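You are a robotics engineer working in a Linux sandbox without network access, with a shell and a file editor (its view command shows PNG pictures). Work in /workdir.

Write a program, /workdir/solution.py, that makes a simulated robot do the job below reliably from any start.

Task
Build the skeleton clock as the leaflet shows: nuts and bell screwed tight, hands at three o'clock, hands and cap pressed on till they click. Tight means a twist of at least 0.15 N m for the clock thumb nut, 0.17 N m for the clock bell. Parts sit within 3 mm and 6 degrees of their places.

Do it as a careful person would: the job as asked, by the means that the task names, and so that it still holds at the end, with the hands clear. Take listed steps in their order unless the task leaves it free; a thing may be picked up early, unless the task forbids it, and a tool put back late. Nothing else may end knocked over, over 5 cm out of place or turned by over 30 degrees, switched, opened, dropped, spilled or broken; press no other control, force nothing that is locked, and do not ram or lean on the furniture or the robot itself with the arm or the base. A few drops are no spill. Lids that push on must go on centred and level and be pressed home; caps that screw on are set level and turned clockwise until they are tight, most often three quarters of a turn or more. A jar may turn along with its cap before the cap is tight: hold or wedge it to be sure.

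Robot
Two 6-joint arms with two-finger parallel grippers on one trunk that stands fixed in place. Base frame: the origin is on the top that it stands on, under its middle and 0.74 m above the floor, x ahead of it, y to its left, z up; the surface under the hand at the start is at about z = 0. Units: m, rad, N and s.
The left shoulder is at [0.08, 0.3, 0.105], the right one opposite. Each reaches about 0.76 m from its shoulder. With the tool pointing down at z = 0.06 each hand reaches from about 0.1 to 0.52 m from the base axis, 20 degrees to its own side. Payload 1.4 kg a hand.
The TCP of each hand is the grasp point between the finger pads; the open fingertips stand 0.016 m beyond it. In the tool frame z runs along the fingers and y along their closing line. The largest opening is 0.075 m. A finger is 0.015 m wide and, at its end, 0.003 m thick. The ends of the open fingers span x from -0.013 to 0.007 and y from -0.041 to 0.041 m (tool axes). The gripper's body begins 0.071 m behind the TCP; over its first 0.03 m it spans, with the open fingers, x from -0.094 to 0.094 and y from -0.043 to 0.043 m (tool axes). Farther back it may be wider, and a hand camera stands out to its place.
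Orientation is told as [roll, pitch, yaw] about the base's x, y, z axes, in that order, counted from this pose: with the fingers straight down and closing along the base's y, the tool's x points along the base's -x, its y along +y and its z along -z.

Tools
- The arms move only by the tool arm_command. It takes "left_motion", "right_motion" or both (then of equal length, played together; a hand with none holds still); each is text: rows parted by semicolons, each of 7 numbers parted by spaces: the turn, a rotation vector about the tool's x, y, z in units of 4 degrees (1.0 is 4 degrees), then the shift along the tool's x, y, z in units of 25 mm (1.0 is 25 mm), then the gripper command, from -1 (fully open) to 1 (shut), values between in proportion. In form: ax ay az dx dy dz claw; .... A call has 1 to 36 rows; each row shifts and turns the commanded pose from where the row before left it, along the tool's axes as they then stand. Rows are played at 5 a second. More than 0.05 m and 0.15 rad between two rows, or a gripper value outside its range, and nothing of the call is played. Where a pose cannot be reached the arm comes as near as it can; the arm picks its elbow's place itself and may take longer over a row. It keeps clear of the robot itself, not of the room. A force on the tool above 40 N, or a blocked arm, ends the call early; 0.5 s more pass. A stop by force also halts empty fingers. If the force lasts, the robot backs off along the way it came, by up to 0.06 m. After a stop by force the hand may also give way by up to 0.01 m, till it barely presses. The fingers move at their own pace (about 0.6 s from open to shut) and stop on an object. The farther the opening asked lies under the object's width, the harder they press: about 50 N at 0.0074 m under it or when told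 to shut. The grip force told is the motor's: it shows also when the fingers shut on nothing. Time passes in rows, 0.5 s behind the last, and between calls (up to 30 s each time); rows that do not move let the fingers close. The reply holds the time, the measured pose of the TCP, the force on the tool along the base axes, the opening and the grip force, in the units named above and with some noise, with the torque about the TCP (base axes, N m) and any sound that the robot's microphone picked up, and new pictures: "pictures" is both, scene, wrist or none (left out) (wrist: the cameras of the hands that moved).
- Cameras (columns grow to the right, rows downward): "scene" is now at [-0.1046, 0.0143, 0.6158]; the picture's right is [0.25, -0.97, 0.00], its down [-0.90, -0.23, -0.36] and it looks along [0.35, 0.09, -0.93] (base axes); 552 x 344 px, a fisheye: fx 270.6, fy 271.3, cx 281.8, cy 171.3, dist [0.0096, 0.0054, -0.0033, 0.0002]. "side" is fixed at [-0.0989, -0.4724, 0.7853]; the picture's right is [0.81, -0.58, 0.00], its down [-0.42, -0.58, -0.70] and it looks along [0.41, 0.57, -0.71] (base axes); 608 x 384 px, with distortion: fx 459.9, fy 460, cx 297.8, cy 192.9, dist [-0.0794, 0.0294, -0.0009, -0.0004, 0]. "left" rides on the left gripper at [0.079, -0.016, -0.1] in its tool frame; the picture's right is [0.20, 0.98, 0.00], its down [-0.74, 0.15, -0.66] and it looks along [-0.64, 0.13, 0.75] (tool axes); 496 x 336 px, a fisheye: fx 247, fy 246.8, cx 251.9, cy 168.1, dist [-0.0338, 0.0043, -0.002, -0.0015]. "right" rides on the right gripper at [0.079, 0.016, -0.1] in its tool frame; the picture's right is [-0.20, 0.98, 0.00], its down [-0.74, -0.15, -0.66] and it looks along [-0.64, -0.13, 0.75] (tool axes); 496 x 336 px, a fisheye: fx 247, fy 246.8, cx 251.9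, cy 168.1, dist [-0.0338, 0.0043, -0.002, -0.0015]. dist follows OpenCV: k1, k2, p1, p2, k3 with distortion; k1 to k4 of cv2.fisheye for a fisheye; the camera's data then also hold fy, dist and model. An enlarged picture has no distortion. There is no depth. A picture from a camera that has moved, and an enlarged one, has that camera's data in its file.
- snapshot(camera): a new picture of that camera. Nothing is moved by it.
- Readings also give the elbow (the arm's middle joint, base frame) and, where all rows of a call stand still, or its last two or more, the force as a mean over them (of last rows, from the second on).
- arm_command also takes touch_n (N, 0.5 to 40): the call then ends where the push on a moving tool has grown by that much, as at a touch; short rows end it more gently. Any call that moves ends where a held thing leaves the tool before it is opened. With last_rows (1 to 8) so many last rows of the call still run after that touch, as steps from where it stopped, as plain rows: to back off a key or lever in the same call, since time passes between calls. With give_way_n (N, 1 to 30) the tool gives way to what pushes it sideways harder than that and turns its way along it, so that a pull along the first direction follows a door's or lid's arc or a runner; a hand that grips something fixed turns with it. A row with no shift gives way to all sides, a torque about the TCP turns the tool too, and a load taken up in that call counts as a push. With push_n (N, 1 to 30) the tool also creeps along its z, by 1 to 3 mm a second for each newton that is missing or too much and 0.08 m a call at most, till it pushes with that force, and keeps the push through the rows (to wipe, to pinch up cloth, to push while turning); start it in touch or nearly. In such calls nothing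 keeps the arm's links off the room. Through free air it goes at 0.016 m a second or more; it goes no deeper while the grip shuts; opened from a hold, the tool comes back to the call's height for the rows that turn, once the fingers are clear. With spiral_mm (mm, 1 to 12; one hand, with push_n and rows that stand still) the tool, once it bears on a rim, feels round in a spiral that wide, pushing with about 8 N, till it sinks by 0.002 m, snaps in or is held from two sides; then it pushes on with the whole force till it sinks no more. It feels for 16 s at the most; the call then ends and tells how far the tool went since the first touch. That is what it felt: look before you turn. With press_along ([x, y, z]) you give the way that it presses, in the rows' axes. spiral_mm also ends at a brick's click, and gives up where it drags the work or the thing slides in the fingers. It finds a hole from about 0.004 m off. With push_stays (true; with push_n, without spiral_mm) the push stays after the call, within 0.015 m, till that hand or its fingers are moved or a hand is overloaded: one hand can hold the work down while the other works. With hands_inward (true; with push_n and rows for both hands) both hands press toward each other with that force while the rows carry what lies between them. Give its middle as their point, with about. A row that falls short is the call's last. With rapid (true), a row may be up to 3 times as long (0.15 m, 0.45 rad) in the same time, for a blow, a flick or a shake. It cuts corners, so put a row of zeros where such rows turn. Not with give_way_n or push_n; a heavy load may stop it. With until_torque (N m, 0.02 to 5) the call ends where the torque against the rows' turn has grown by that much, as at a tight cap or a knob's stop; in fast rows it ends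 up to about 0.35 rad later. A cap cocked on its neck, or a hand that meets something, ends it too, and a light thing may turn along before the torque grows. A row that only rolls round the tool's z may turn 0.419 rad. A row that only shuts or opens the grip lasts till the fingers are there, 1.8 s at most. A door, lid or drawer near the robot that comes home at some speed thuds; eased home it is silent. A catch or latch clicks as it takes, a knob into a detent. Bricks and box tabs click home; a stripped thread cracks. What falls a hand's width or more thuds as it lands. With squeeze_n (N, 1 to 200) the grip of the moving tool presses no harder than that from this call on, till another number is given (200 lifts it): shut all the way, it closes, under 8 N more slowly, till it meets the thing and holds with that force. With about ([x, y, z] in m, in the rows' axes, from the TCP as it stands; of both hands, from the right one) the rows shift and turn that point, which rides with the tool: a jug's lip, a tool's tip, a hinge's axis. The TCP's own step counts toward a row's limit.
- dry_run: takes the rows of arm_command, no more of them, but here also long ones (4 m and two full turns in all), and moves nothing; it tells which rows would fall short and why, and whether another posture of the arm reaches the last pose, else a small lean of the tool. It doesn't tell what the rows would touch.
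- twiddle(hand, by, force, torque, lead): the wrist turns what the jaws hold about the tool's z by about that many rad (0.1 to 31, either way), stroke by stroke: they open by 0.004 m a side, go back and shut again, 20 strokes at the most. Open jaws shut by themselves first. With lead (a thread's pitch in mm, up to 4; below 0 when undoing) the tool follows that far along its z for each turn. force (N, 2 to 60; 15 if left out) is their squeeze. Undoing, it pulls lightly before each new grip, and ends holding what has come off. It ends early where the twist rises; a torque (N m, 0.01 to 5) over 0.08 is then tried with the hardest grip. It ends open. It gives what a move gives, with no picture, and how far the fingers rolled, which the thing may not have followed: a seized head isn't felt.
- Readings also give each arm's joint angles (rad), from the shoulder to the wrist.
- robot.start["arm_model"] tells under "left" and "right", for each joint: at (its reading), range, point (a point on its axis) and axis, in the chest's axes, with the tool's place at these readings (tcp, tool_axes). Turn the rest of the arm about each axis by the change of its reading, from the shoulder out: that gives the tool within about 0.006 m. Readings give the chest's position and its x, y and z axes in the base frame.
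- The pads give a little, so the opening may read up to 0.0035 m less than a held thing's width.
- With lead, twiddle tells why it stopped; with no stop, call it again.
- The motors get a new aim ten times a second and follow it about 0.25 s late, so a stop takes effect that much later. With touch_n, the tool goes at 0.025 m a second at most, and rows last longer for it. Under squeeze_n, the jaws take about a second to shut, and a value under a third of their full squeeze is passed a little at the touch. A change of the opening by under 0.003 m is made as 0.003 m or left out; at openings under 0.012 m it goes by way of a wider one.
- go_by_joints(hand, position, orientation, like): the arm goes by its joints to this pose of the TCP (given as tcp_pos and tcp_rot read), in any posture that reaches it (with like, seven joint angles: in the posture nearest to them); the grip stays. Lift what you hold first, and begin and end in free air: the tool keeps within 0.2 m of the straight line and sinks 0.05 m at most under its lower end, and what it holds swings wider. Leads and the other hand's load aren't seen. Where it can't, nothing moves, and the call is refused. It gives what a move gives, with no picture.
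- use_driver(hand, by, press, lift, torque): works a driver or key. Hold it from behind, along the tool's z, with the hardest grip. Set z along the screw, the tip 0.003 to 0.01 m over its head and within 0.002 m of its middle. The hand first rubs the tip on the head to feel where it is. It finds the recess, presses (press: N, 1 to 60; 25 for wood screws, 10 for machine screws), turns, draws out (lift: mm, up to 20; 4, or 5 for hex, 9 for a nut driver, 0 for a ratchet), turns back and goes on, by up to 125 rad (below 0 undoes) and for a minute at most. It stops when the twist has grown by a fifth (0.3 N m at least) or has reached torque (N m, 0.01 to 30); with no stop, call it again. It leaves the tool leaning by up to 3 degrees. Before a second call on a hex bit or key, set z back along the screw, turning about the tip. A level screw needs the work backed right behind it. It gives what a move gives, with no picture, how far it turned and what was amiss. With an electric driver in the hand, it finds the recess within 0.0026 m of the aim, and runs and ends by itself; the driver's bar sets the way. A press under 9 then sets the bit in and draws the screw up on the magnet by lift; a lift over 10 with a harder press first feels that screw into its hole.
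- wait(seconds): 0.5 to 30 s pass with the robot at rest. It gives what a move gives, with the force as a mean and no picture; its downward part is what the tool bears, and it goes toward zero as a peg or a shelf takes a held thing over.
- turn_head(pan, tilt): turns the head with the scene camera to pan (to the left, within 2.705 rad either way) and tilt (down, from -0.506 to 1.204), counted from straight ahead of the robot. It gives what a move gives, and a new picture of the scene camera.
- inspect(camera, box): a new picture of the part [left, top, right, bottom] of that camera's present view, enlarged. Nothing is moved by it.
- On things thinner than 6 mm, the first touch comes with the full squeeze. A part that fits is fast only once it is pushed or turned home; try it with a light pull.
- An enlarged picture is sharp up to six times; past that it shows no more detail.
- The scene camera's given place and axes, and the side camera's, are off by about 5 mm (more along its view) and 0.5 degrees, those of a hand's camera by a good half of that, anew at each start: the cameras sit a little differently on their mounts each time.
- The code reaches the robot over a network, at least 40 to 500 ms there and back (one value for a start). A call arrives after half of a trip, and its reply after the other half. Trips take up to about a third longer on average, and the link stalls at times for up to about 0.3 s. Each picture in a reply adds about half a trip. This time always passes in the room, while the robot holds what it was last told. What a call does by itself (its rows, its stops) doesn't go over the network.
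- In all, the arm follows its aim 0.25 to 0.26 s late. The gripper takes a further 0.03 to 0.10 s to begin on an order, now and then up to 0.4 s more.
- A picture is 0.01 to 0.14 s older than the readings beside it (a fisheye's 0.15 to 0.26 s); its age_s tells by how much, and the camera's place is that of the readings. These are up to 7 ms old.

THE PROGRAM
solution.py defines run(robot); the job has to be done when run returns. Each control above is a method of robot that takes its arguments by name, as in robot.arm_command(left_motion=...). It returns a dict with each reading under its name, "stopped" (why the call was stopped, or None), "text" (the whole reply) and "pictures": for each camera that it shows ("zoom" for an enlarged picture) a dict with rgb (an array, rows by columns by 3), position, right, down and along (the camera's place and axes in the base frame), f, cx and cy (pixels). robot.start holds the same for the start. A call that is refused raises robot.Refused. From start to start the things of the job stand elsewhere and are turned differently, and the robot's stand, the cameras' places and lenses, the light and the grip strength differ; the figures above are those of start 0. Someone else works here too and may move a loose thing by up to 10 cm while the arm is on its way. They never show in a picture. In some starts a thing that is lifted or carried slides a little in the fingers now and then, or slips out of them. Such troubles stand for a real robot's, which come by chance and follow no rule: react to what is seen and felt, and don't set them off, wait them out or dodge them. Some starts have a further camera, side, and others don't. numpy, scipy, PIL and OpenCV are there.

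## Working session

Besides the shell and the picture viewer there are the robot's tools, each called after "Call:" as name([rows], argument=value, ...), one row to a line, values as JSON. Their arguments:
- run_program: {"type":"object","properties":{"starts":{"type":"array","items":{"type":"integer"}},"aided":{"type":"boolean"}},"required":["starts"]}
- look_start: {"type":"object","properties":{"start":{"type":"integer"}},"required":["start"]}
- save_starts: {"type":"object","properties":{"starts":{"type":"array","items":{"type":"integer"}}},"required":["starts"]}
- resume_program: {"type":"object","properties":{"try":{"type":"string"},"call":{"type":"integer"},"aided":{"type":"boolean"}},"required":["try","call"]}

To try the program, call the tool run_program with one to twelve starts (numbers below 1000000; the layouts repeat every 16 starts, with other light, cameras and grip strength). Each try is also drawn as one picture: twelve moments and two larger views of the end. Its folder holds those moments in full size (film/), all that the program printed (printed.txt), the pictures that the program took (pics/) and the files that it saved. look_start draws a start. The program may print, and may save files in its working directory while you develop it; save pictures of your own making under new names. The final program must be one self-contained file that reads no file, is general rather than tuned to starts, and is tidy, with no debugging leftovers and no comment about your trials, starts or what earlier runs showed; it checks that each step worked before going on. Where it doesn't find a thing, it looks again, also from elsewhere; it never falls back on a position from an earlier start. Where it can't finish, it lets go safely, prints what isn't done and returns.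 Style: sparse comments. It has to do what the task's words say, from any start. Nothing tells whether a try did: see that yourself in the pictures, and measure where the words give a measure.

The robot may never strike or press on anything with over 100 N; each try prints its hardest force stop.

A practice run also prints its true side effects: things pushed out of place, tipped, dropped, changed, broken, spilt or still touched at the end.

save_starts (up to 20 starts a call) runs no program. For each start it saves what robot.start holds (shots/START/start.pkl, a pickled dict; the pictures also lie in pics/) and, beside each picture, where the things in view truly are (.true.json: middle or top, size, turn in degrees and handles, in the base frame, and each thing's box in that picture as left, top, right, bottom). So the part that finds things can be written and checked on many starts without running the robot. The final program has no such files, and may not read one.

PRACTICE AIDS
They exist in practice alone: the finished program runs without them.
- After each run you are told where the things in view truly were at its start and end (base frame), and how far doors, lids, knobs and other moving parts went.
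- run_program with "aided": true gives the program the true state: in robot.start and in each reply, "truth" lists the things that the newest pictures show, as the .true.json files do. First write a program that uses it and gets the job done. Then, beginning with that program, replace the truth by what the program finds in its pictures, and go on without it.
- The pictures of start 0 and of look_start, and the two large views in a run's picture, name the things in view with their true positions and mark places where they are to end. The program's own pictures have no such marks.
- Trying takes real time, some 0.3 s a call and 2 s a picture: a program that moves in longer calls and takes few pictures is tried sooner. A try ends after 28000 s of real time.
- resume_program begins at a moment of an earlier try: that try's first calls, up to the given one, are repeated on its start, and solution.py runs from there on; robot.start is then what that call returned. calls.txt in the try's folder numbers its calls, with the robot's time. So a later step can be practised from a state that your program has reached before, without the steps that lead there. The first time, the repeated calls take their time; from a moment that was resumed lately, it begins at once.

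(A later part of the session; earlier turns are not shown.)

```bash
cd /workdir; ls; wc -l src/*.py *.py
```

```text
__pycache__
ba1.pkl
ba1.py
ba2.pkl
ba2.py
ba3.pkl
ba3.py
ba4.py
dev.py
exp.py
g2.py
g3.py
g4.py
g5.py
g6.py
g_parts.py
g_plate.py
geo1.py
h1.py
h2.py
harness.py
kin.py
lab.py
mont.py
mos.py
pics
runs
shots
solution.py
src
start0
truth.py
v
vis0.py
   75 src/a_geometry.py
  104 src/b_shapes.py
  144 src/c_parts.py
  148 src/d_vision.py
  214 src/e_arm.py
   35 ba1.py
   29 ba2.py
   24 ba3.py
   37 ba4.py
   38 dev.py
   50 exp.py
   25 g2.py
   14 g3.py
   27 g4.py
   21 g5.py
   35 g6.py
   37 g_parts.py
   31 g_plate.py
   57 geo1.py
   22 h1.py
   11 h2.py
   21 harness.py
   32 kin.py
   68 lab.py
   17 mont.py
   14 mos.py
   23 solution.py
    7 truth.py
   76 vis0.py
 1436 total
```

```bash
cd /workdir; cat src/a_geometry.py src/b_shapes.py src/c_parts.py
```

```text
"""Builds the skeleton clock. Lengths are in mm, angles in rad, poses are 4 x 4 matrices."""
import cv2
import numpy as np
from scipy.optimize import least_squares

inv, norm, deg = np.linalg.inv, np.linalg.norm, np.radians
UP = np.array([0., 0., 1.])
DOWN = np.diag([-1., 1., -1., 1.])


class Trouble(Exception):
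    """A step did not work."""


# ---------------------------------------------------------------- geometry

def pose(place=(0, 0, 0), turn=(0, 0, 0)):
    M = np.eye(4)
    M[:3, :3] = cv2.Rodrigues(np.array(turn, float))[0]
    M[:3, 3] = place
    return M


def at(x, y, z=0., yaw=0.):
    return pose((x, y, z), (0, 0, yaw))


def raised(M, by):
    return at(0, 0, by) @ M


def axes_pose(place, x, y, z):
    u, _, v = np.linalg.svd(np.array([x, y, z], float).T)
    M = pose(place)
    M[:3, :3] = u @ v
    return M


def turn_of(M):
    return cv2.Rodrigues(np.ascontiguousarray(M[:3, :3]))[0].ravel()


def twist(M):
    return np.r_[M[:3, 3], turn_of(M)]


def carry(M, points):
    return np.asarray(points) @ M[:3, :3].T + M[:3, 3]


def wrap(angle):
    return (angle + np.pi) % (2 * np.pi) - np.pi


def yaw_of(M):
    return np.arctan2(M[1, 0], M[0, 0])


def tilt_of(M):
    return np.arccos(np.clip(M[2, 2], -1, 1))


def apart(A, B):
    return norm(A[:2, 3] - B[:2, 3])


def level(M, z=None):
    return at(M[0, 3], M[1, 3], M[2, 3] if z is None else z, yaw_of(M))


def tool_at(tip, yaw, lean=0.):
    """The TCP's pose with the fingertips at tip; a lean points them away from the camera's side."""
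    return at(*tip, yaw) @ pose(turn=(0, -lean, 0)) @ DOWN @ at(0, 0, -TIP)


# ---------------------------------------------------------------- shapes

class Shape:
    """A thing's edges (point, tangent, is it a printed line), its turned walls and its solid bulk."""

    def __init__(self, step=1.):
        self.step = step
        self.edges = np.zeros((0, 7))
        self.walls = np.zeros((0, 6))
        self.rods = np.zeros((0, 5))
        self.blocks = np.zeros((0, 6))

    def spread(self, length, least):
        n = max(least, int(length / self.step))
        return (np.arange(n) + .5) / n

    def ring(self, r, z, x=0., y=0., printed=False):
        a = 2 * np.pi * self.spread(2 * np.pi * min(r, 3.5 * r ** .5), 20)
        c, s, one = np.cos(a), np.sin(a), np.ones_like(a)
        self.edges = np.vstack([self.edges, np.c_[x + r * c, y + r * s, z * one, -s, c, 0 * one, printed * one]])
        return self

    def path(self, corners, z=None):
        corners = np.array([c if z is None else (*c, z) for c in corners], float)
        for a, b in zip(corners, corners[1:]):
            t = self.spread(norm(b - a), 2)[:, None]
            rows = np.c_[a + t * (b - a), np.tile((b - a) / norm(b - a), (len(t), 1)), 0 * t]
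            self.edges = np.vstack([self.edges, rows])
        return self

    def rectangle(self, x0, x1, y0, y1, z):
        return self.path([(x0, y0), (x1, y0), (x1, y1), (x0, y1), (x0, y0)], z)

    def wall(self, profile, x=0., y=0.):
        for (r0, z0), (r1, z1) in zip(profile, profile[1:]):
            t = self.spread(np.hypot(r1 - r0, z1 - z0), 2)
            one = np.ones_like(t)
            rows = np.c_[x * one, y * one, r0 + t * (r1 - r0), z0 + t * (z1 - z0), (z1 - z0) * one, (r0 - r1) * one]
            self.walls = np.vstack([self.walls, rows])
        return self

    def rod(self, r, z0, z1, x=0., y=0.):
        self.rods = np.vstack([self.rods, [x, y, r, z0, z1]])
        return self

    def tube(self, r, z0, z1, x=0., y=0.):
        return self.rod(r, z0, z1, x, y).wall([(r, z0 + .7), (r, z1 - .7)], x, y)

    def block(self, x0, x1, y0, y1, z0, z1):
        self.blocks = np.vstack([self.blocks, [x0, y0, z0, x1, y1, z1]])
        return self

    def add(self, other, M, edges=False):
        """Takes in the bulk, and if asked the edges, of an upright shape at M."""
        for x, y, r, z0, z1 in other.rods:
            x, y, z = carry(M, (x, y, z0))
            self.rod(r, z, z + z1 - z0, x, y)
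        self.blocks = np.vstack([self.blocks, other.blocks + np.tile(M[:3, 3], 2)])
        if edges:
            e = other.edges
            self.edges = np.vstack([self.edges, np.c_[carry(M, e[:, :3]), e[:, 3:6] @ M[:3, :3].T, e[:, 6]]])
        return self

    def skin(self):
        """Points spread over the bulk's top and rim."""
        points = []
        for x, y, r, z0, z1 in self.rods:
            for ring in np.arange(r, 0, -5):
                a = np.linspace(0, 2 * np.pi, int(1.5 * ring) + 5)[1:]
                for z in np.arange(z1, z0, -10) if ring == r else (z1,):
                    points.append(np.c_[x + ring * np.cos(a), y + ring * np.sin(a), z + 0 * a])
        for x0, y0, _, x1, y1, z in self.blocks:
            x, y = np.meshgrid(np.linspace(x0, x1, int((x1 - x0) / 7) + 2), np.linspace(y0, y1, int((y1 - y0) / 7) + 2))
            points.append(np.c_[x.ravel(), y.ravel(), np.full(x.size, z)])
        return np.vstack(points)

    def hides(self, points, eye):
        """Which points have some of this shape between them and the eye."""
        ray = (eye - points)[:, None] + 1e-9
        points = points[:, None]
        x, y, r, z0, z1 = self.rods.T
        a, b = (z0 + .15 - points[..., 2]) / ray[..., 2], (z1 - .15 - points[..., 2]) / ray[..., 2]
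        t0, t1 = np.maximum(np.minimum(a, b), 0), np.minimum(np.maximum(a, b), 1)
        qx, qy = points[..., 0] - x, points[..., 1] - y
        t = np.clip(-(qx * ray[..., 0] + qy * ray[..., 1]) / (ray[..., :2] ** 2).sum(2), t0, np.maximum(t0, t1))
        hidden = ((t1 > t0) & (np.hypot(qx + t * ray[..., 0], qy + t * ray[..., 1]) < r - .1)).any(1)
        a, b = (self.blocks[:, :3] + .1 - points) / ray, (self.blocks[:, 3:] - .1 - points) / ray
        t0, t1 = np.maximum(np.minimum(a, b).max(2), 0), np.minimum(np.maximum(a, b).min(2), 1)
        return hidden | (t1 > t0).any(1)

    def outline(self, eye):
        """The edges and wall contours that are seen from eye."""
        x, y, r, z, out, up = self.walls.T
        cosine = (r - up * (eye[2] - z) / out) / (np.hypot(eye[0] - x, eye[1] - y) + 1e-9)
        rows = [self.edges]
        for side in (1, -1):
            a = np.arctan2(eye[1] - y, eye[0] - x) + side * np.arccos(np.clip(cosine, -1, 1))
            points = np.c_[x + r * np.cos(a), y + r * np.sin(a), z]
            along = np.cross(np.c_[out * np.cos(a), out * np.sin(a), up], eye - points)
            rows.append(np.c_[points, along / norm(along, axis=1)[:, None], 0 * z][abs(cosine) < 1])
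        rows = np.vstack(rows)
        return rows[~self.hides(rows[:, :3], eye)]


TIP = 16.
STUDS = [(85, -55), (85, 55), (-65, -55), (-65, 55)]
PINS = {'barrel': (-42.6, 0, 18), 'brass wheel': (0, 0, 88), 'copper wheel': (27.4, -27.3, 36),
        'escape wheel': (48.6, 0, 41), 'anchor': (79, 0, 41)}
DECK = 25.


def base_shape():
    s = Shape(2.).rectangle(-78, 98, -66, 66, 0).block(-78, 98, -66, 66, -4, 0).block(-88, 165, -81, 81, -DECK, -4)
    for (x, y, top), circle in zip(PINS.values(), (33.8, 29.85, 25.8, 19.3, 0)):
        s.ring(8, 0, x, y).tube(2.5, 0, top - 3, x, y).rod(1.6, 0, top, x, y)
        if circle:
            s.ring(circle, 0, x, y, printed=True)
    for x, y in STUDS:
        s.tube(2.8, 0, 45, x, y).rod(2.8, 45, 57, x, y)
    return s.tube(5.9, 2, 33, 130).rod(5.9, -4, 44, 130)


def plate_shape():
    s = Shape(2.).rectangle(-78, 98, -66, 66, 3).rectangle(-64, -12, -44, 44, 3).rectangle(12, 72, -44, 44, 3)
    for x, y, r in [(x, y, 3.75) for x, y in STUDS] + [(0, 0, 3.15), (0, 30, 2.8), (0, -30, 2.8)]:
        s.ring(r, 3, x, y)
    for bar in ((-78, 98, 44, 66), (-78, 98, -66, -44), (-78, -64, -44, 44), (-12, 12, -44, 44), (72, 98, -44, 44)):
        s.block(*bar, 0, 3)
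    return s


def barrel_shape():
    s = Shape().ring(2.85, 16).ring(8, 16).ring(25.3, 16).ring(26, 2.6)
    return s.tube(26, 2.6, 14.2).rod(25.3, 14, 16).rod(33, 0, 2.6)


def wheel_shape(height, face, rim, teeth):
    s = Shape(.8).ring(2.85, height).ring(7.75, height).ring(rim, face).ring(7.75, face)
    return s.tube(7.75, face, height).rod(teeth, face - 2.6, face - .1).rod(9, 0, face - 1)


def anchor_shape():
    s = Shape(.8).ring(2.85, 42).ring(6.8, 42).ring(6.8, 0).tube(6.8, 0, 42)
    for k in (1, -1):
        s.path([(2.9, k * 6.5), (-6, k * 24.5), (-13.6, k * 24.5), (-18.4, k * 19.2), (-8.1, k * 20.6), (-3.1, k * 6.2)],
               30.5)
        for x, y in ((-1.5, 9), (-3.2, 13.5), (-5, 18), (-7, 22), (-11, 22.5), (-15, 21)):
            s.rod(2.5, 27.5, 30.4, x, k * y)
    return s


def pillar_shape():
    s = Shape(.8).ring(3.4, 44).ring(9, 44).ring(9, 40.5).ring(3.4, 0).ring(9, 0).ring(9, 3.5)
    return s.tube(7, 6, 38).tube(9, 0, 3.5).tube(9, 40.5, 44).rod(7, 0, 44)


def nut_shape():
    return Shape(.7).ring(3.4, 14).ring(11.04, 14).ring(7.5, 0).rod(7.5, 0, 4).tube(12, 4, 13).rod(11, 4, 14)


def hand_shape(length, width):
    s = Shape(.7).ring(2.83, 10).ring(8, 10).ring(8, 0).tube(8, 0, 10)
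    s.path([(7.8, 1.9), (.715 * length, width), (length, 0), (.715 * length, -width), (7.8, -1.9)], 1)
    for x in np.arange(9, length, 3):
        s.rod(1.2, 0, .9, x)
    return s


def bell_shape():
    s = Shape(.8).ring(26.2, 0).wall([(26.2, 0), (25.7, 7), (21.3, 13.6)]).ring(21.1, 14.1).rod(25.4, 0, 7).rod(20.9, 0, 14)
    s.ring(8.05, 19.1).tube(8.05, 19.1, 29).ring(8.5, 32.2).rod(8.2, 29, 32.3).rod(5, 32, 35)
    return s.wall([(8.5, 32.2), (1, 40.2)]).ring(1, 40.2).rod(.9, 32, 40)


def dial_shape():
    s = Shape().ring(3.15, 17).ring(10.45, 17).ring(10.45, 8.1).tube(10.45, 8.1, 17)
    s.ring(48, 8.1).ring(44.44, 8.1, printed=True).rod(48, 6, 8.1)
    for hour in range(12):
        for side in (.55, -.55):
            s.path(carry(at(0, 0, 8.1, hour * np.pi / 6), [(40.2, side, 0), (43.8, side, 0)]))
    return s


def cap_shape():
    a = np.linspace(0, 1.5, 8)
    return Shape(.5).ring(8, 0).tube(8, 0, 6).wall(list(zip(8 * np.cos(a), 6 + 8 * np.sin(a)))).rod(5.5, 0, 11.5)


def fingers_shape(gap):
    s = Shape(.6)
    for k in (1, -1):
        for line in ([(6.2, 3.26, 13.3), (6.2, 7.16, -8.9)], [(6.2, 7.66, -11.9), (6.2, 11.06, -20.4)],
                     [(6.1, .2, 14.65), (6.1, .9, 14.65)], [(6.2, 1.2, 15.3), (6.2, 2.2, 15.3)],
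                     [(5.1, 0, 14.65), (-1.3, 0, 14.65)]):
            s.path([(x, k * (gap / 2 + y), z) for x, y, z in line])
    return s


class Part:
    """A kind of part: its shape, its width where it is gripped and the fingertips' height over its foot there."""

    def __init__(self, name, shape, width, grip, keyed=False):
        self.name, self.shape, self.width, self.grip, self.keyed = name, shape, width, grip, keyed
        self.height = max([*shape.rods[:, 4], *shape.blocks[:, 5]])


BARREL = Part('barrel', barrel_shape(), 52, 5)
BRASS = Part('brass wheel', wheel_shape(34, 20.6, 24.6, 30), 15.5, 23.5)
COPPER = Part('copper wheel', wheel_shape(38, 25.6, 20.7, 26), 15.5, 28)
ESCAPE = Part('escape wheel', wheel_shape(42, 30.5, 14.4, 19.5), 15.5, 33)
ANCHOR = Part('anchor', anchor_shape(), 13.6, 33, keyed=True)
PILLAR = Part('pillar', pillar_shape(), 18, 34)
PLATE = Part('front plate', plate_shape(), 24, -4, keyed=True)
NUT = Part('thumb nut', nut_shape(), 24, 4)
BELL = Part('bell', bell_shape(), 16.5, 22)
DIAL = Part('dial', dial_shape(), 21, 10, keyed=True)
HOUR = Part('hour hand', hand_shape(30, 5.25), 16, 2.5, keyed=True)
MINUTE = Part('minute hand', hand_shape(44, 3.2), 16, 2.5, keyed=True)
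CAP = Part('cap', cap_shape(), 16, 2)


class Gripper:
    """The gripper's bulk in tool axes, at one opening."""
    LEVELS = [-62, -49, -37, -25, -7, 7, 16]
    BACK = [-94, -92, -58, -42, -24, -13, -6]
    THICK = [36, 34, 22, 14, 7.5, 4.5, 3]

    def __init__(self, gap):
        self.half = gap / 2

    def finger_distance(self, points):
        x, y, z = np.moveaxis(points, -1, 0)
        y = abs(y) - self.half
        dx = np.maximum(.75 * (np.interp(z, self.LEVELS, self.BACK) - x), x - 7)
        dy = np.maximum(-y, .9 * (y - np.interp(z, self.LEVELS, self.THICK)))
        return np.maximum(np.maximum(dx, dy), np.maximum(z - TIP, -62 - z))

    def distance(self, points):
        wide = max(50, self.half + 36)
        boxes = np.array([(-96, -wide, -90, 9, wide, -62), (-96, -36, -270, -10, 36, -90), (-10, -30, -135, 100, 30, -84)])
        outside = np.maximum(boxes[:, :3] - points[:, None], points[:, None] - boxes[:, 3:]).max(2)
        return np.minimum(self.finger_distance(points), outside.min(1))

    def hides(self, points, eye):
        shares = np.linspace(.01, .85, 50)[:, None] ** 1.3
        return (self.finger_distance(points[:, None] + shares * (eye - points)[:, None]) < .6).any(1)
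```

```bash
cd /workdir; cat src/d_vision.py src/e_arm.py
```

```text
# ---------------------------------------------------------------- vision

class Picture:
    """An enlarged (pinhole) picture, the camera's pose and the things that may block its view."""

    def __init__(self, shot, camera, screens=()):
        self.image = cv2.GaussianBlur(shot['rgb'].astype(np.float32), (0, 0), .8)
        self.f, self.middle = shot['f'], np.array([shot['cx'], shot['cy']])
        self.size = np.array(self.image.shape[1::-1])
        self.camera, self.screens = camera, list(screens)
        self.maps = {}

    def pixels(self, points):
        return self.middle + self.f * points[..., :2] / np.maximum(points[..., 2:], 1)

    def edges_of(self, shape, M, screens=(), clip=True):
        """Points on the shape's visible edges, their pixels, the edges' normals there and their kinds."""
        eye = self.camera[:3, 3]
        rows = shape.outline(carry(inv(M), eye))
        view = inv(self.camera) @ M
        pixels = self.pixels(carry(view, rows[:, :3]))
        if clip:
            keep = self.inside(carry(M, rows[:, :3]), 4)
            for screen, place in self.screens + list(screens):
                back = inv(place)
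                keep[keep] = ~screen.hides(carry(back @ M, rows[keep, :3]), carry(back, eye))
            rows, pixels = rows[keep], pixels[keep]
        along = self.pixels(carry(view, rows[:, :3] + .01 * rows[:, 3:6])) - pixels
        normals = along[:, ::-1] * (-1, 1) / (norm(along, axis=1)[:, None] + 1e-12)
        return rows[:, :3], pixels, normals, rows[:, 6] > 0

    def inside(self, points, margin=0):
        seen = carry(inv(self.camera), points)
        pixels = self.pixels(seen)
        return (seen[:, 2] > 30) & (pixels > margin).all(1) & (pixels < self.size - 1 - margin).all(1)

    def edge_maps(self, shrink):
        """For eight directions, how much a shrunk copy looks like an edge of that direction near each pixel."""
        if shrink not in self.maps:
            small = cv2.resize(self.image, None, fx=1 / shrink, fy=1 / shrink, interpolation=cv2.INTER_AREA)
            gx, gy = (cv2.Sobel(small, -1, *k) for k in ((1, 0), (0, 1)))
            a, b = (gx * gx - gy * gy).sum(2), 2 * (gx * gy).sum(2)
            size = np.hypot(a, b) + 1e-6
            strength = np.clip(np.sqrt(size) / (.55 * cv2.blur(small.mean(2), (5, 5)) + 22) - .15, 0, 1)
            maps = [strength * np.maximum(a * np.cos(k) + b * np.sin(k), 0) ** 2 / size ** 2 for k in np.arange(8) * np.pi / 4]
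            maps = np.array([cv2.GaussianBlur(m.astype(np.float32), (0, 0), .7) for m in maps])
            maps -= .7 * cv2.GaussianBlur(maps.mean(0), (0, 0), 2)
            self.maps[shrink] = np.pad(maps, ((0, 0), (1, 1), (1, 1)))
        return self.maps[shrink]

    def scan(self, shape, stance, spots, step):
        """How well the shape's edges match when it is shifted from stance to each spot; step is their spacing."""
        scores = np.zeros(len(spots))
        view = inv(self.camera)
        distance = norm(spots.mean(0) - self.camera[:3, 3])
        cells = np.floor((spots[:, :2] - spots[:, :2].min(0)) / (.25 * distance)) @ (1, 1000)
        for cell in np.unique(cells):
            group = spots[cells == cell]
            M = at(*group.mean(0)) @ stance
            points, _, normals, _ = self.edges_of(shape, M, clip=False)
            every = len(points) // 70 + 1
            bins = np.round(np.arctan2(normals[::every, 1], normals[::every, 0]) * 8 / np.pi).astype(int) % 8
            scale = self.f / carry(view, M[:3, 3])[2]
            shrink = 2 ** max(0., np.round(2 * np.log2(.55 * step * scale)) / 2)
            maps = self.edge_maps(shrink)
            seen = carry(view @ stance, points[::every]).astype(np.float32) + (group @ view[:3, :3].T).astype(np.float32)[:, None]
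            x, y = ((seen[..., k] / seen[..., 2] * float(self.f / shrink) + float((self.middle[k] + .5) / shrink + 1))
                    .clip(0, maps.shape[2 - k] - 1).astype(np.int32) for k in (0, 1))
            scores[cells == cell] = maps[bins, y, x].mean(1)
        return scores

    def snap(self, pixels, normals, printed, reach):
        """How far along each normal the nearest clear edge lies, and how clear it is."""
        steps = np.arange(-np.ceil(reach) - 3, np.ceil(reach) + 3.1, .5)
        spots = pixels[:, None] + normals[:, None] * steps[:, None]
        aside = normals[:, None, ::-1] * (-1.5, 1.5)
        strip = sum(cv2.remap(self.image, (spots + k * aside).astype(np.float32), None, cv2.INTER_LINEAR,
                              borderMode=cv2.BORDER_REPLICATE) for k in (-1, 0, 1)) / 3
        step = norm(strip[:, 7:-5] - strip[:, 5:-7], axis=2)
        line = (strip[:, 2:-10] + strip[:, 10:-2] - 2 * strip[:, 6:-6]).mean(2)
        strength = np.where(printed[:, None], line, step)
        clear = (strength / (.018 * strip[:, 6:-6].mean(2) + 1.6))[:, 1:-1]
        steps = steps[7:-7]
        peak = (strength[:, 1:-1] >= strength[:, :-2]) & (strength[:, 1:-1] > strength[:, 2:])
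        merit = np.where(peak, np.sqrt(abs(clear)) * np.exp(-(steps / reach) ** 2), 0) * (clear > .5)
        n, i = np.arange(len(pixels)), merit.argmax(1)
        a, b, c = strength[n, i], strength[n, i + 1], strength[n, i + 2]
        offset = steps[i] + .25 * np.clip((a - c) / np.minimum(a - 2 * b + c, -1e-6), -1, 1)
        return offset, np.clip(clear[n, i] - .5, 0, 1) * (merit[n, i] > 0)


class Fit:
    """A shape's pose as fitted to the edges in pictures. doubt is that of the guess: mm and rad, in its axes."""

    def __init__(self, shape, guess, pictures, doubt, reach=2., screens=(), start=None):
        M = guess if start is None else start
        prior = np.diag(np.array(doubt, float) ** -2)
        self.score, self.count, self.certainty = 0., 0, prior
        for share in (1, 1, .7, .5, .35, .2, .1, 0):
            found = [self.match(picture, shape, M, reach * share, screens) for picture in pictures]
            found = [f for f in found if f]
            if not found:
                break
            for _ in range(3):
                slopes, misses, clear, slack = map(np.concatenate, zip(*[self.misses(M, *f) for f in found]))
                weights = clear / (1 + (misses / slack) ** 2) ** 2 / slack ** 2 * min(1, 150 / len(clear))
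                self.certainty = slopes.T * weights @ slopes
                change = np.linalg.solve(self.certainty + prior,
                                         slopes.T @ (weights * misses) - prior @ twist(inv(guess) @ M))
                M = M @ pose(change[:3], change[3:])
            self.score, self.count = np.mean(clear * np.exp(-(misses / slack) ** 2)), len(clear)
        self.pose = M

    @staticmethod
    def match(picture, shape, M, reach, screens):
        points, pixels, normals, printed = picture.edges_of(shape, M, screens)
        if len(points) < 12:
            return None
        scale = picture.f / np.median(carry(inv(picture.camera) @ M, points)[:, 2])
        slack = np.hypot(.9, scale * np.hypot(.1, .6 * reach))
        offsets, clear = picture.snap(pixels, normals, printed, max(2 * slack / 1.2, 2))
        return picture, points, normals, (pixels * normals).sum(1) + offsets, clear, np.full(len(clear), slack)

    @staticmethod
    def misses(M, picture, points, normals, targets, clear, slack):
        view = inv(picture.camera) @ M
        seen = carry(view, points)
        pull = np.c_[normals, -(normals * seen[:, :2]).sum(1) / seen[:, 2]] * picture.f / seen[:, 2:] @ view[:3, :3]
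        return np.c_[pull, np.cross(points, pull)], targets - (picture.pixels(seen) * normals).sum(1), clear, slack


def grid(middle, span, step):
    x, y = np.meshgrid(*[np.arange(-k, k + step / 2, step) for k in np.broadcast_to(span, 2)])
    return np.c_[x.ravel() + middle[0], y.ravel() + middle[1], np.zeros(x.size)]


def best_places(picture, shape, stances, spots, step, count, spacing=8.):
    """The best matching poses of the shape, some way apart, among all stances at all spots."""
    scores = np.array([picture.scan(shape, stance, spots, step) for stance in stances])
    which, scores, places = scores.argmax(0), scores.max(0), []
    for _ in range(count):
        i = scores.argmax()
        if scores[i] > 0:
            places.append((scores[i], at(*spots[i]) @ stances[which[i]]))
        scores[norm(spots - spots[i], axis=1) < spacing] = 0
    return places


# ---------------------------------------------------------------- arms

def shot_pose(shot):
    return axes_pose(1000 * np.array(shot['position']), shot['right'], shot['down'], shot['along'])


def enlarge(robot, camera, lens, spot, radius):
    """An enlarged shot of a ball around spot, which is given in the fisheye camera's axes."""
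    off = np.hypot(spot[0], spot[1]) + 1e-9
    angle = np.arctan2(off, spot[2])
    angle *= 1 + sum(k * angle ** (2 * i + 2) for i, k in enumerate(lens['dist']))
    middle = np.array([lens['cx'], lens['cy']]) + lens['f'] * angle * spot[:2] / off
    size = np.array(lens['rgb'].shape[1::-1])
    half = int(np.clip(lens['f'] * np.arctan2(radius, norm(spot)), size[0] / 12, size[1] / 2))
    x, y = (int(k) for k in np.clip(middle, half, size - half))
    return robot.inspect(camera=camera, box=[x - half, y - half, x + half, y + half])['pictures']['zoom']


class Arm:
    """One arm with its hand camera. Poses are true ones: the readings, corrected by what the camera has shown."""
    JOINTS = [0, 1, 3, 4, 5, 6]
    DOUBT = np.r_[.015, .02, .03, .05, .05, .03, .005, .015, .02, .01, 3, 3, 3, .006, .006, .006]

    def __init__(self, robot, side):
        self.robot, self.side = robot, side
        start = robot.start
        model, chest = start['arm_model'][side], 1000 * np.array(start['chest position'])
        self.zero, self.limits, points, axes = (np.array(model[k])[self.JOINTS] for k in ('at', 'range', 'point', 'axis'))
        self.points, self.axes = 1000 * points + chest, axes / norm(axes, axis=1)[:, None]
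        self.rest = axes_pose(1000 * np.array(model['tcp']) + chest, *model['tool_axes'])
        self.errors = np.zeros(len(self.DOUBT))
        self.claw = -1.
        self.take(start)
        self.aim = self.reading
        self.lens = start['pictures'][side]
        self.mount = inv(self.reading) @ shot_pose(self.lens)

    def take(self, reply):
        def get(name):
            return np.array(reply[f'{self.side}_{name}'])

        roll, pitch, yaw = get('tcp_rot')
        self.reply, self.q, self.gap = reply, get('joint angles')[self.JOINTS], 1000 * float(get('finger_gap'))
        self.force = np.array(reply.get(f'{self.side}_mean force', get('contact_force')))
        self.torque = get('wrist_torque')
        self.note(at(*1000 * get('tcp_pos'), yaw) @ pose(turn=(0, pitch, 0)) @ pose(turn=(roll, 0, 0)) @ DOWN)
        return reply

    def note(self, reading):
        self.reading = reading
        self.q = self.solve(reading, self.q, true=False, margin=-.1)[0]

    def chain(self, q):
        M, points, axes = np.eye(4), np.zeros((6, 3)), np.zeros((6, 3))
        for i, angle in enumerate(q - self.zero):
            points[i], axes[i] = M[:3, :3] @ self.points[i] + M[:3, 3], M[:3, :3] @ self.axes[i]
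            joint = pose(turn=self.axes[i] * angle)
            joint[:3, 3] = self.points[i] - joint[:3, :3] @ self.points[i]
            M = M @ joint
        return M @ self.rest, points, axes

    def true_chain(self, q):
        """The chain with the joints' offsets and their sag under the hand's weight."""
        M, points, axes = self.chain(q)
        lever = (M[:3, 3] + 3 * points[5]) / 4 - points[1:5]
        load = (axes[1:5, 1] * lever[:, 0] - axes[1:5, 0] * lever[:, 1]) / 300
        return self.chain(q + self.errors[:6] + np.r_[0, self.errors[6:10] * load, 0])

    def solve(self, goal, q=None, true=True, margin=.04, stiff=200.):
        """The joint readings that come nearest to goal and the miss; stiff weighs a radian in mm."""
        low, high = self.limits[:, 0] + margin, self.limits[:, 1] - margin
        if q is None:
            bearing = self.bearing(goal[:3, 3])
            heading = np.arctan2(-goal[0, 1], goal[1, 1])
            q = np.array([-bearing, .4, 1.3, 1.2, np.pi / 2, wrap(heading - bearing)])
        q = np.clip(q, low, high)
        for _ in range(30):
            M, points, axes = self.true_chain(q) if true else self.chain(q)
            miss = np.r_[goal[:3, 3] - M[:3, 3], stiff * turn_of(goal @ inv(M))]
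            slopes = np.vstack([np.cross(axes, M[:3, 3] - points).T, stiff * axes.T])
            pull = slopes.T @ miss
            slopes[:, (q <= low) & (pull < 0) | (q >= high) & (pull > 0)] = 0
            change = np.linalg.solve(slopes.T @ slopes + 4 * np.eye(6), slopes.T @ miss)
            q = np.clip(q + change / max(1, abs(change).max() / .4), low, high)
            if abs(change).max() < 5e-5:
                break
        return q, norm(miss)

    def bearing(self, point):
        return np.arctan2(point[1] - self.points[0, 1], point[0] - self.points[0, 0])

    def radius(self, point):
        return norm(np.asarray(point)[:2] - self.points[0, :2])

    @property
    def tool(self):
        return self.true_chain(self.q)[0]

    @property
    def eye(self):
        """The camera's pose in tool axes."""
        return self.mount @ pose(self.errors[10:13], self.errors[13:])

    def look(self, point, radius, screens=()):
        spot = carry(inv(self.tool @ self.eye), point)
        shot = enlarge(self.robot, self.side, self.lens, spot, radius)
        self.note(shot_pose(shot) @ inv(self.mount))
        tool = self.tool
        return Picture(shot, tool @ self.eye, [(Gripper(self.gap), tool), *screens])

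    def row(self, step=np.eye(4)):
        return ' '.join(f'{k:.4f}' for k in np.r_[turn_of(step) / deg(4), step[:3, 3] / 25, self.claw])

    def send(self, rows, **options):
        """Plays the rows; gives the reason if they were stopped."""
        for i in range(0, len(rows), 36):
            motion = {f'{self.side}_motion': '; '.join(rows[i:i + 36])}
            stopped = self.take(self.robot.arm_command(**motion, **options))['stopped']
            if stopped:
                self.aim = self.reading
                return stopped
        return None

    def follow(self, path, pace=40., swing=.13, still=1, fine=True, **options):
        """Goes through the joint readings of path; a fine move keeps the motors' aim as far ahead as it now is."""
        poses = [self.reading if fine else self.aim] + [self.chain(q)[0] for q in path]
        self.aim = self.aim @ inv(poses[0]) @ poses[-1]
        steps = [inv(A) @ B for A, B in zip(poses, poses[1:])]
        costs = np.cumsum([0] + [max(norm(s[:3, 3]) / pace, norm(turn_of(s)) / swing, 1e-6) for s in steps])
        rows, last = [], poses[0]
        for cost in np.linspace(0, costs[-1], int(np.ceil(costs[-1])) + 1)[1:]:
            i = min(np.searchsorted(costs, cost), len(steps)) - 1
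            share = (cost - costs[i]) / (costs[i + 1] - costs[i])
            now = poses[i] @ pose(share * steps[i][:3, 3], share * turn_of(steps[i]))
            rows.append(self.row(inv(last) @ now))
            last = now
        return self.send(rows + [self.row()] * still, **options)

    def move(self, *goals, **options):
        """Straight on through the goals."""
        path = [self.q]
        for goal in goals:
            q, miss = self.solve(goal, path[-1], margin=.005)
            if miss > 2:
                raise Trouble('a pose is out of reach')
            path.append(q)
        return self.follow(path[1:], **options)

    def settle(self, goal, within=.7, tries=3):
        for _ in range(tries):
            miss = twist(inv(self.tool) @ goal)
            if norm(miss[:3]) < within and norm(miss[3:]) < within / 100:
                break
            self.move(goal, pace=15)

    def column(self, start, q, height):
        """Joint readings on the way straight up from start, leaning only where the arm has to."""
        path = [q]
        rise = height - carry(start, (0, 0, TIP))[2]
        for by in np.linspace(0, rise, int(max(rise, 0) / 15) + 2)[1:] if rise > 1 else ():
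            path.append(self.solve(raised(start, by), path[-1], stiff=15.)[0])
        return path

    def route(self, goal, height):
        q, miss = self.solve(goal)
        if miss > 1:
            raise Trouble('a pose is out of reach')
        up, down = self.column(self.tool, self.q, height), self.column(goal, q, height)[::-1]
        across = np.linspace(up[-1], down[0], int(abs(up[-1] - down[0]).max() / .05) + 2)[1:-1]
        return up[1:], list(across), down

    def travel(self, goal, height=135.):
        """Up till the fingertips are at height, across and down to goal."""
        up, across, down = self.route(goal, height)
        stopped = self.follow(up + across + down, fine=False)
        if stopped:
            raise Trouble(stopped)
        self.settle(goal, 2)

    def open(self, gap):
        self.claw = float(np.clip(1 - gap / 37.5, -1, 1))
        return self.send([self.row()] * 2)

    def shut(self, squeeze=200):
        self.claw = 1.
        return self.send([self.row()] * 3, squeeze_n=squeeze)

    def see_fingers(self):
        """Finds the middle between the open fingertips in the camera's axes."""
        picture = self.look(carry(self.tool, (6, 0, 5)), 50)
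        picture.camera, picture.screens = self.eye, []
        fits = [Fit(fingers_shape(self.gap), np.eye(4), [picture], (4, 4, 4, .005, .005, .005), 2, start=at(0, y, z))
                for y in (-3, 0, 3) for z in (-4, 0, 4)]
        best = max(fits, key=lambda fit: fit.score)
        self.fingertips = carry(inv(self.eye) @ best.pose, (0, 0, TIP))
        return best.score

    def adjust(self, sights, place):
        """Fits the arm's errors and the level thing's place to sights: joint readings and the thing's pose in the camera."""
        def misses(x):
            self.errors = x[4:] * self.DOUBT
            thing = place @ at(x[0], x[1], x[2], x[3] / 100)
            rows = [x[4:], x[:4] / (8, 8, .5, 3)]
            for q, seen in sights:
                tool = self.true_chain(q)[0]
                rows.append(twist(inv(tool) @ thing @ inv(seen) @ inv(self.eye)) / (.6, .6, .6, .003, .003, .003))
            rows.append((carry(self.eye, self.fingertips) - (0, 0, TIP)) / .25)
            return np.concatenate(rows)

        x = least_squares(misses, np.r_[np.zeros(4), self.errors / self.DOUBT], loss='soft_l1', f_scale=3, max_nfev=25).x
        self.spread = np.sqrt(np.mean(misses(x)[len(x):] ** 2))
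        return place @ at(x[0], x[1], x[2], x[3] / 100)
```

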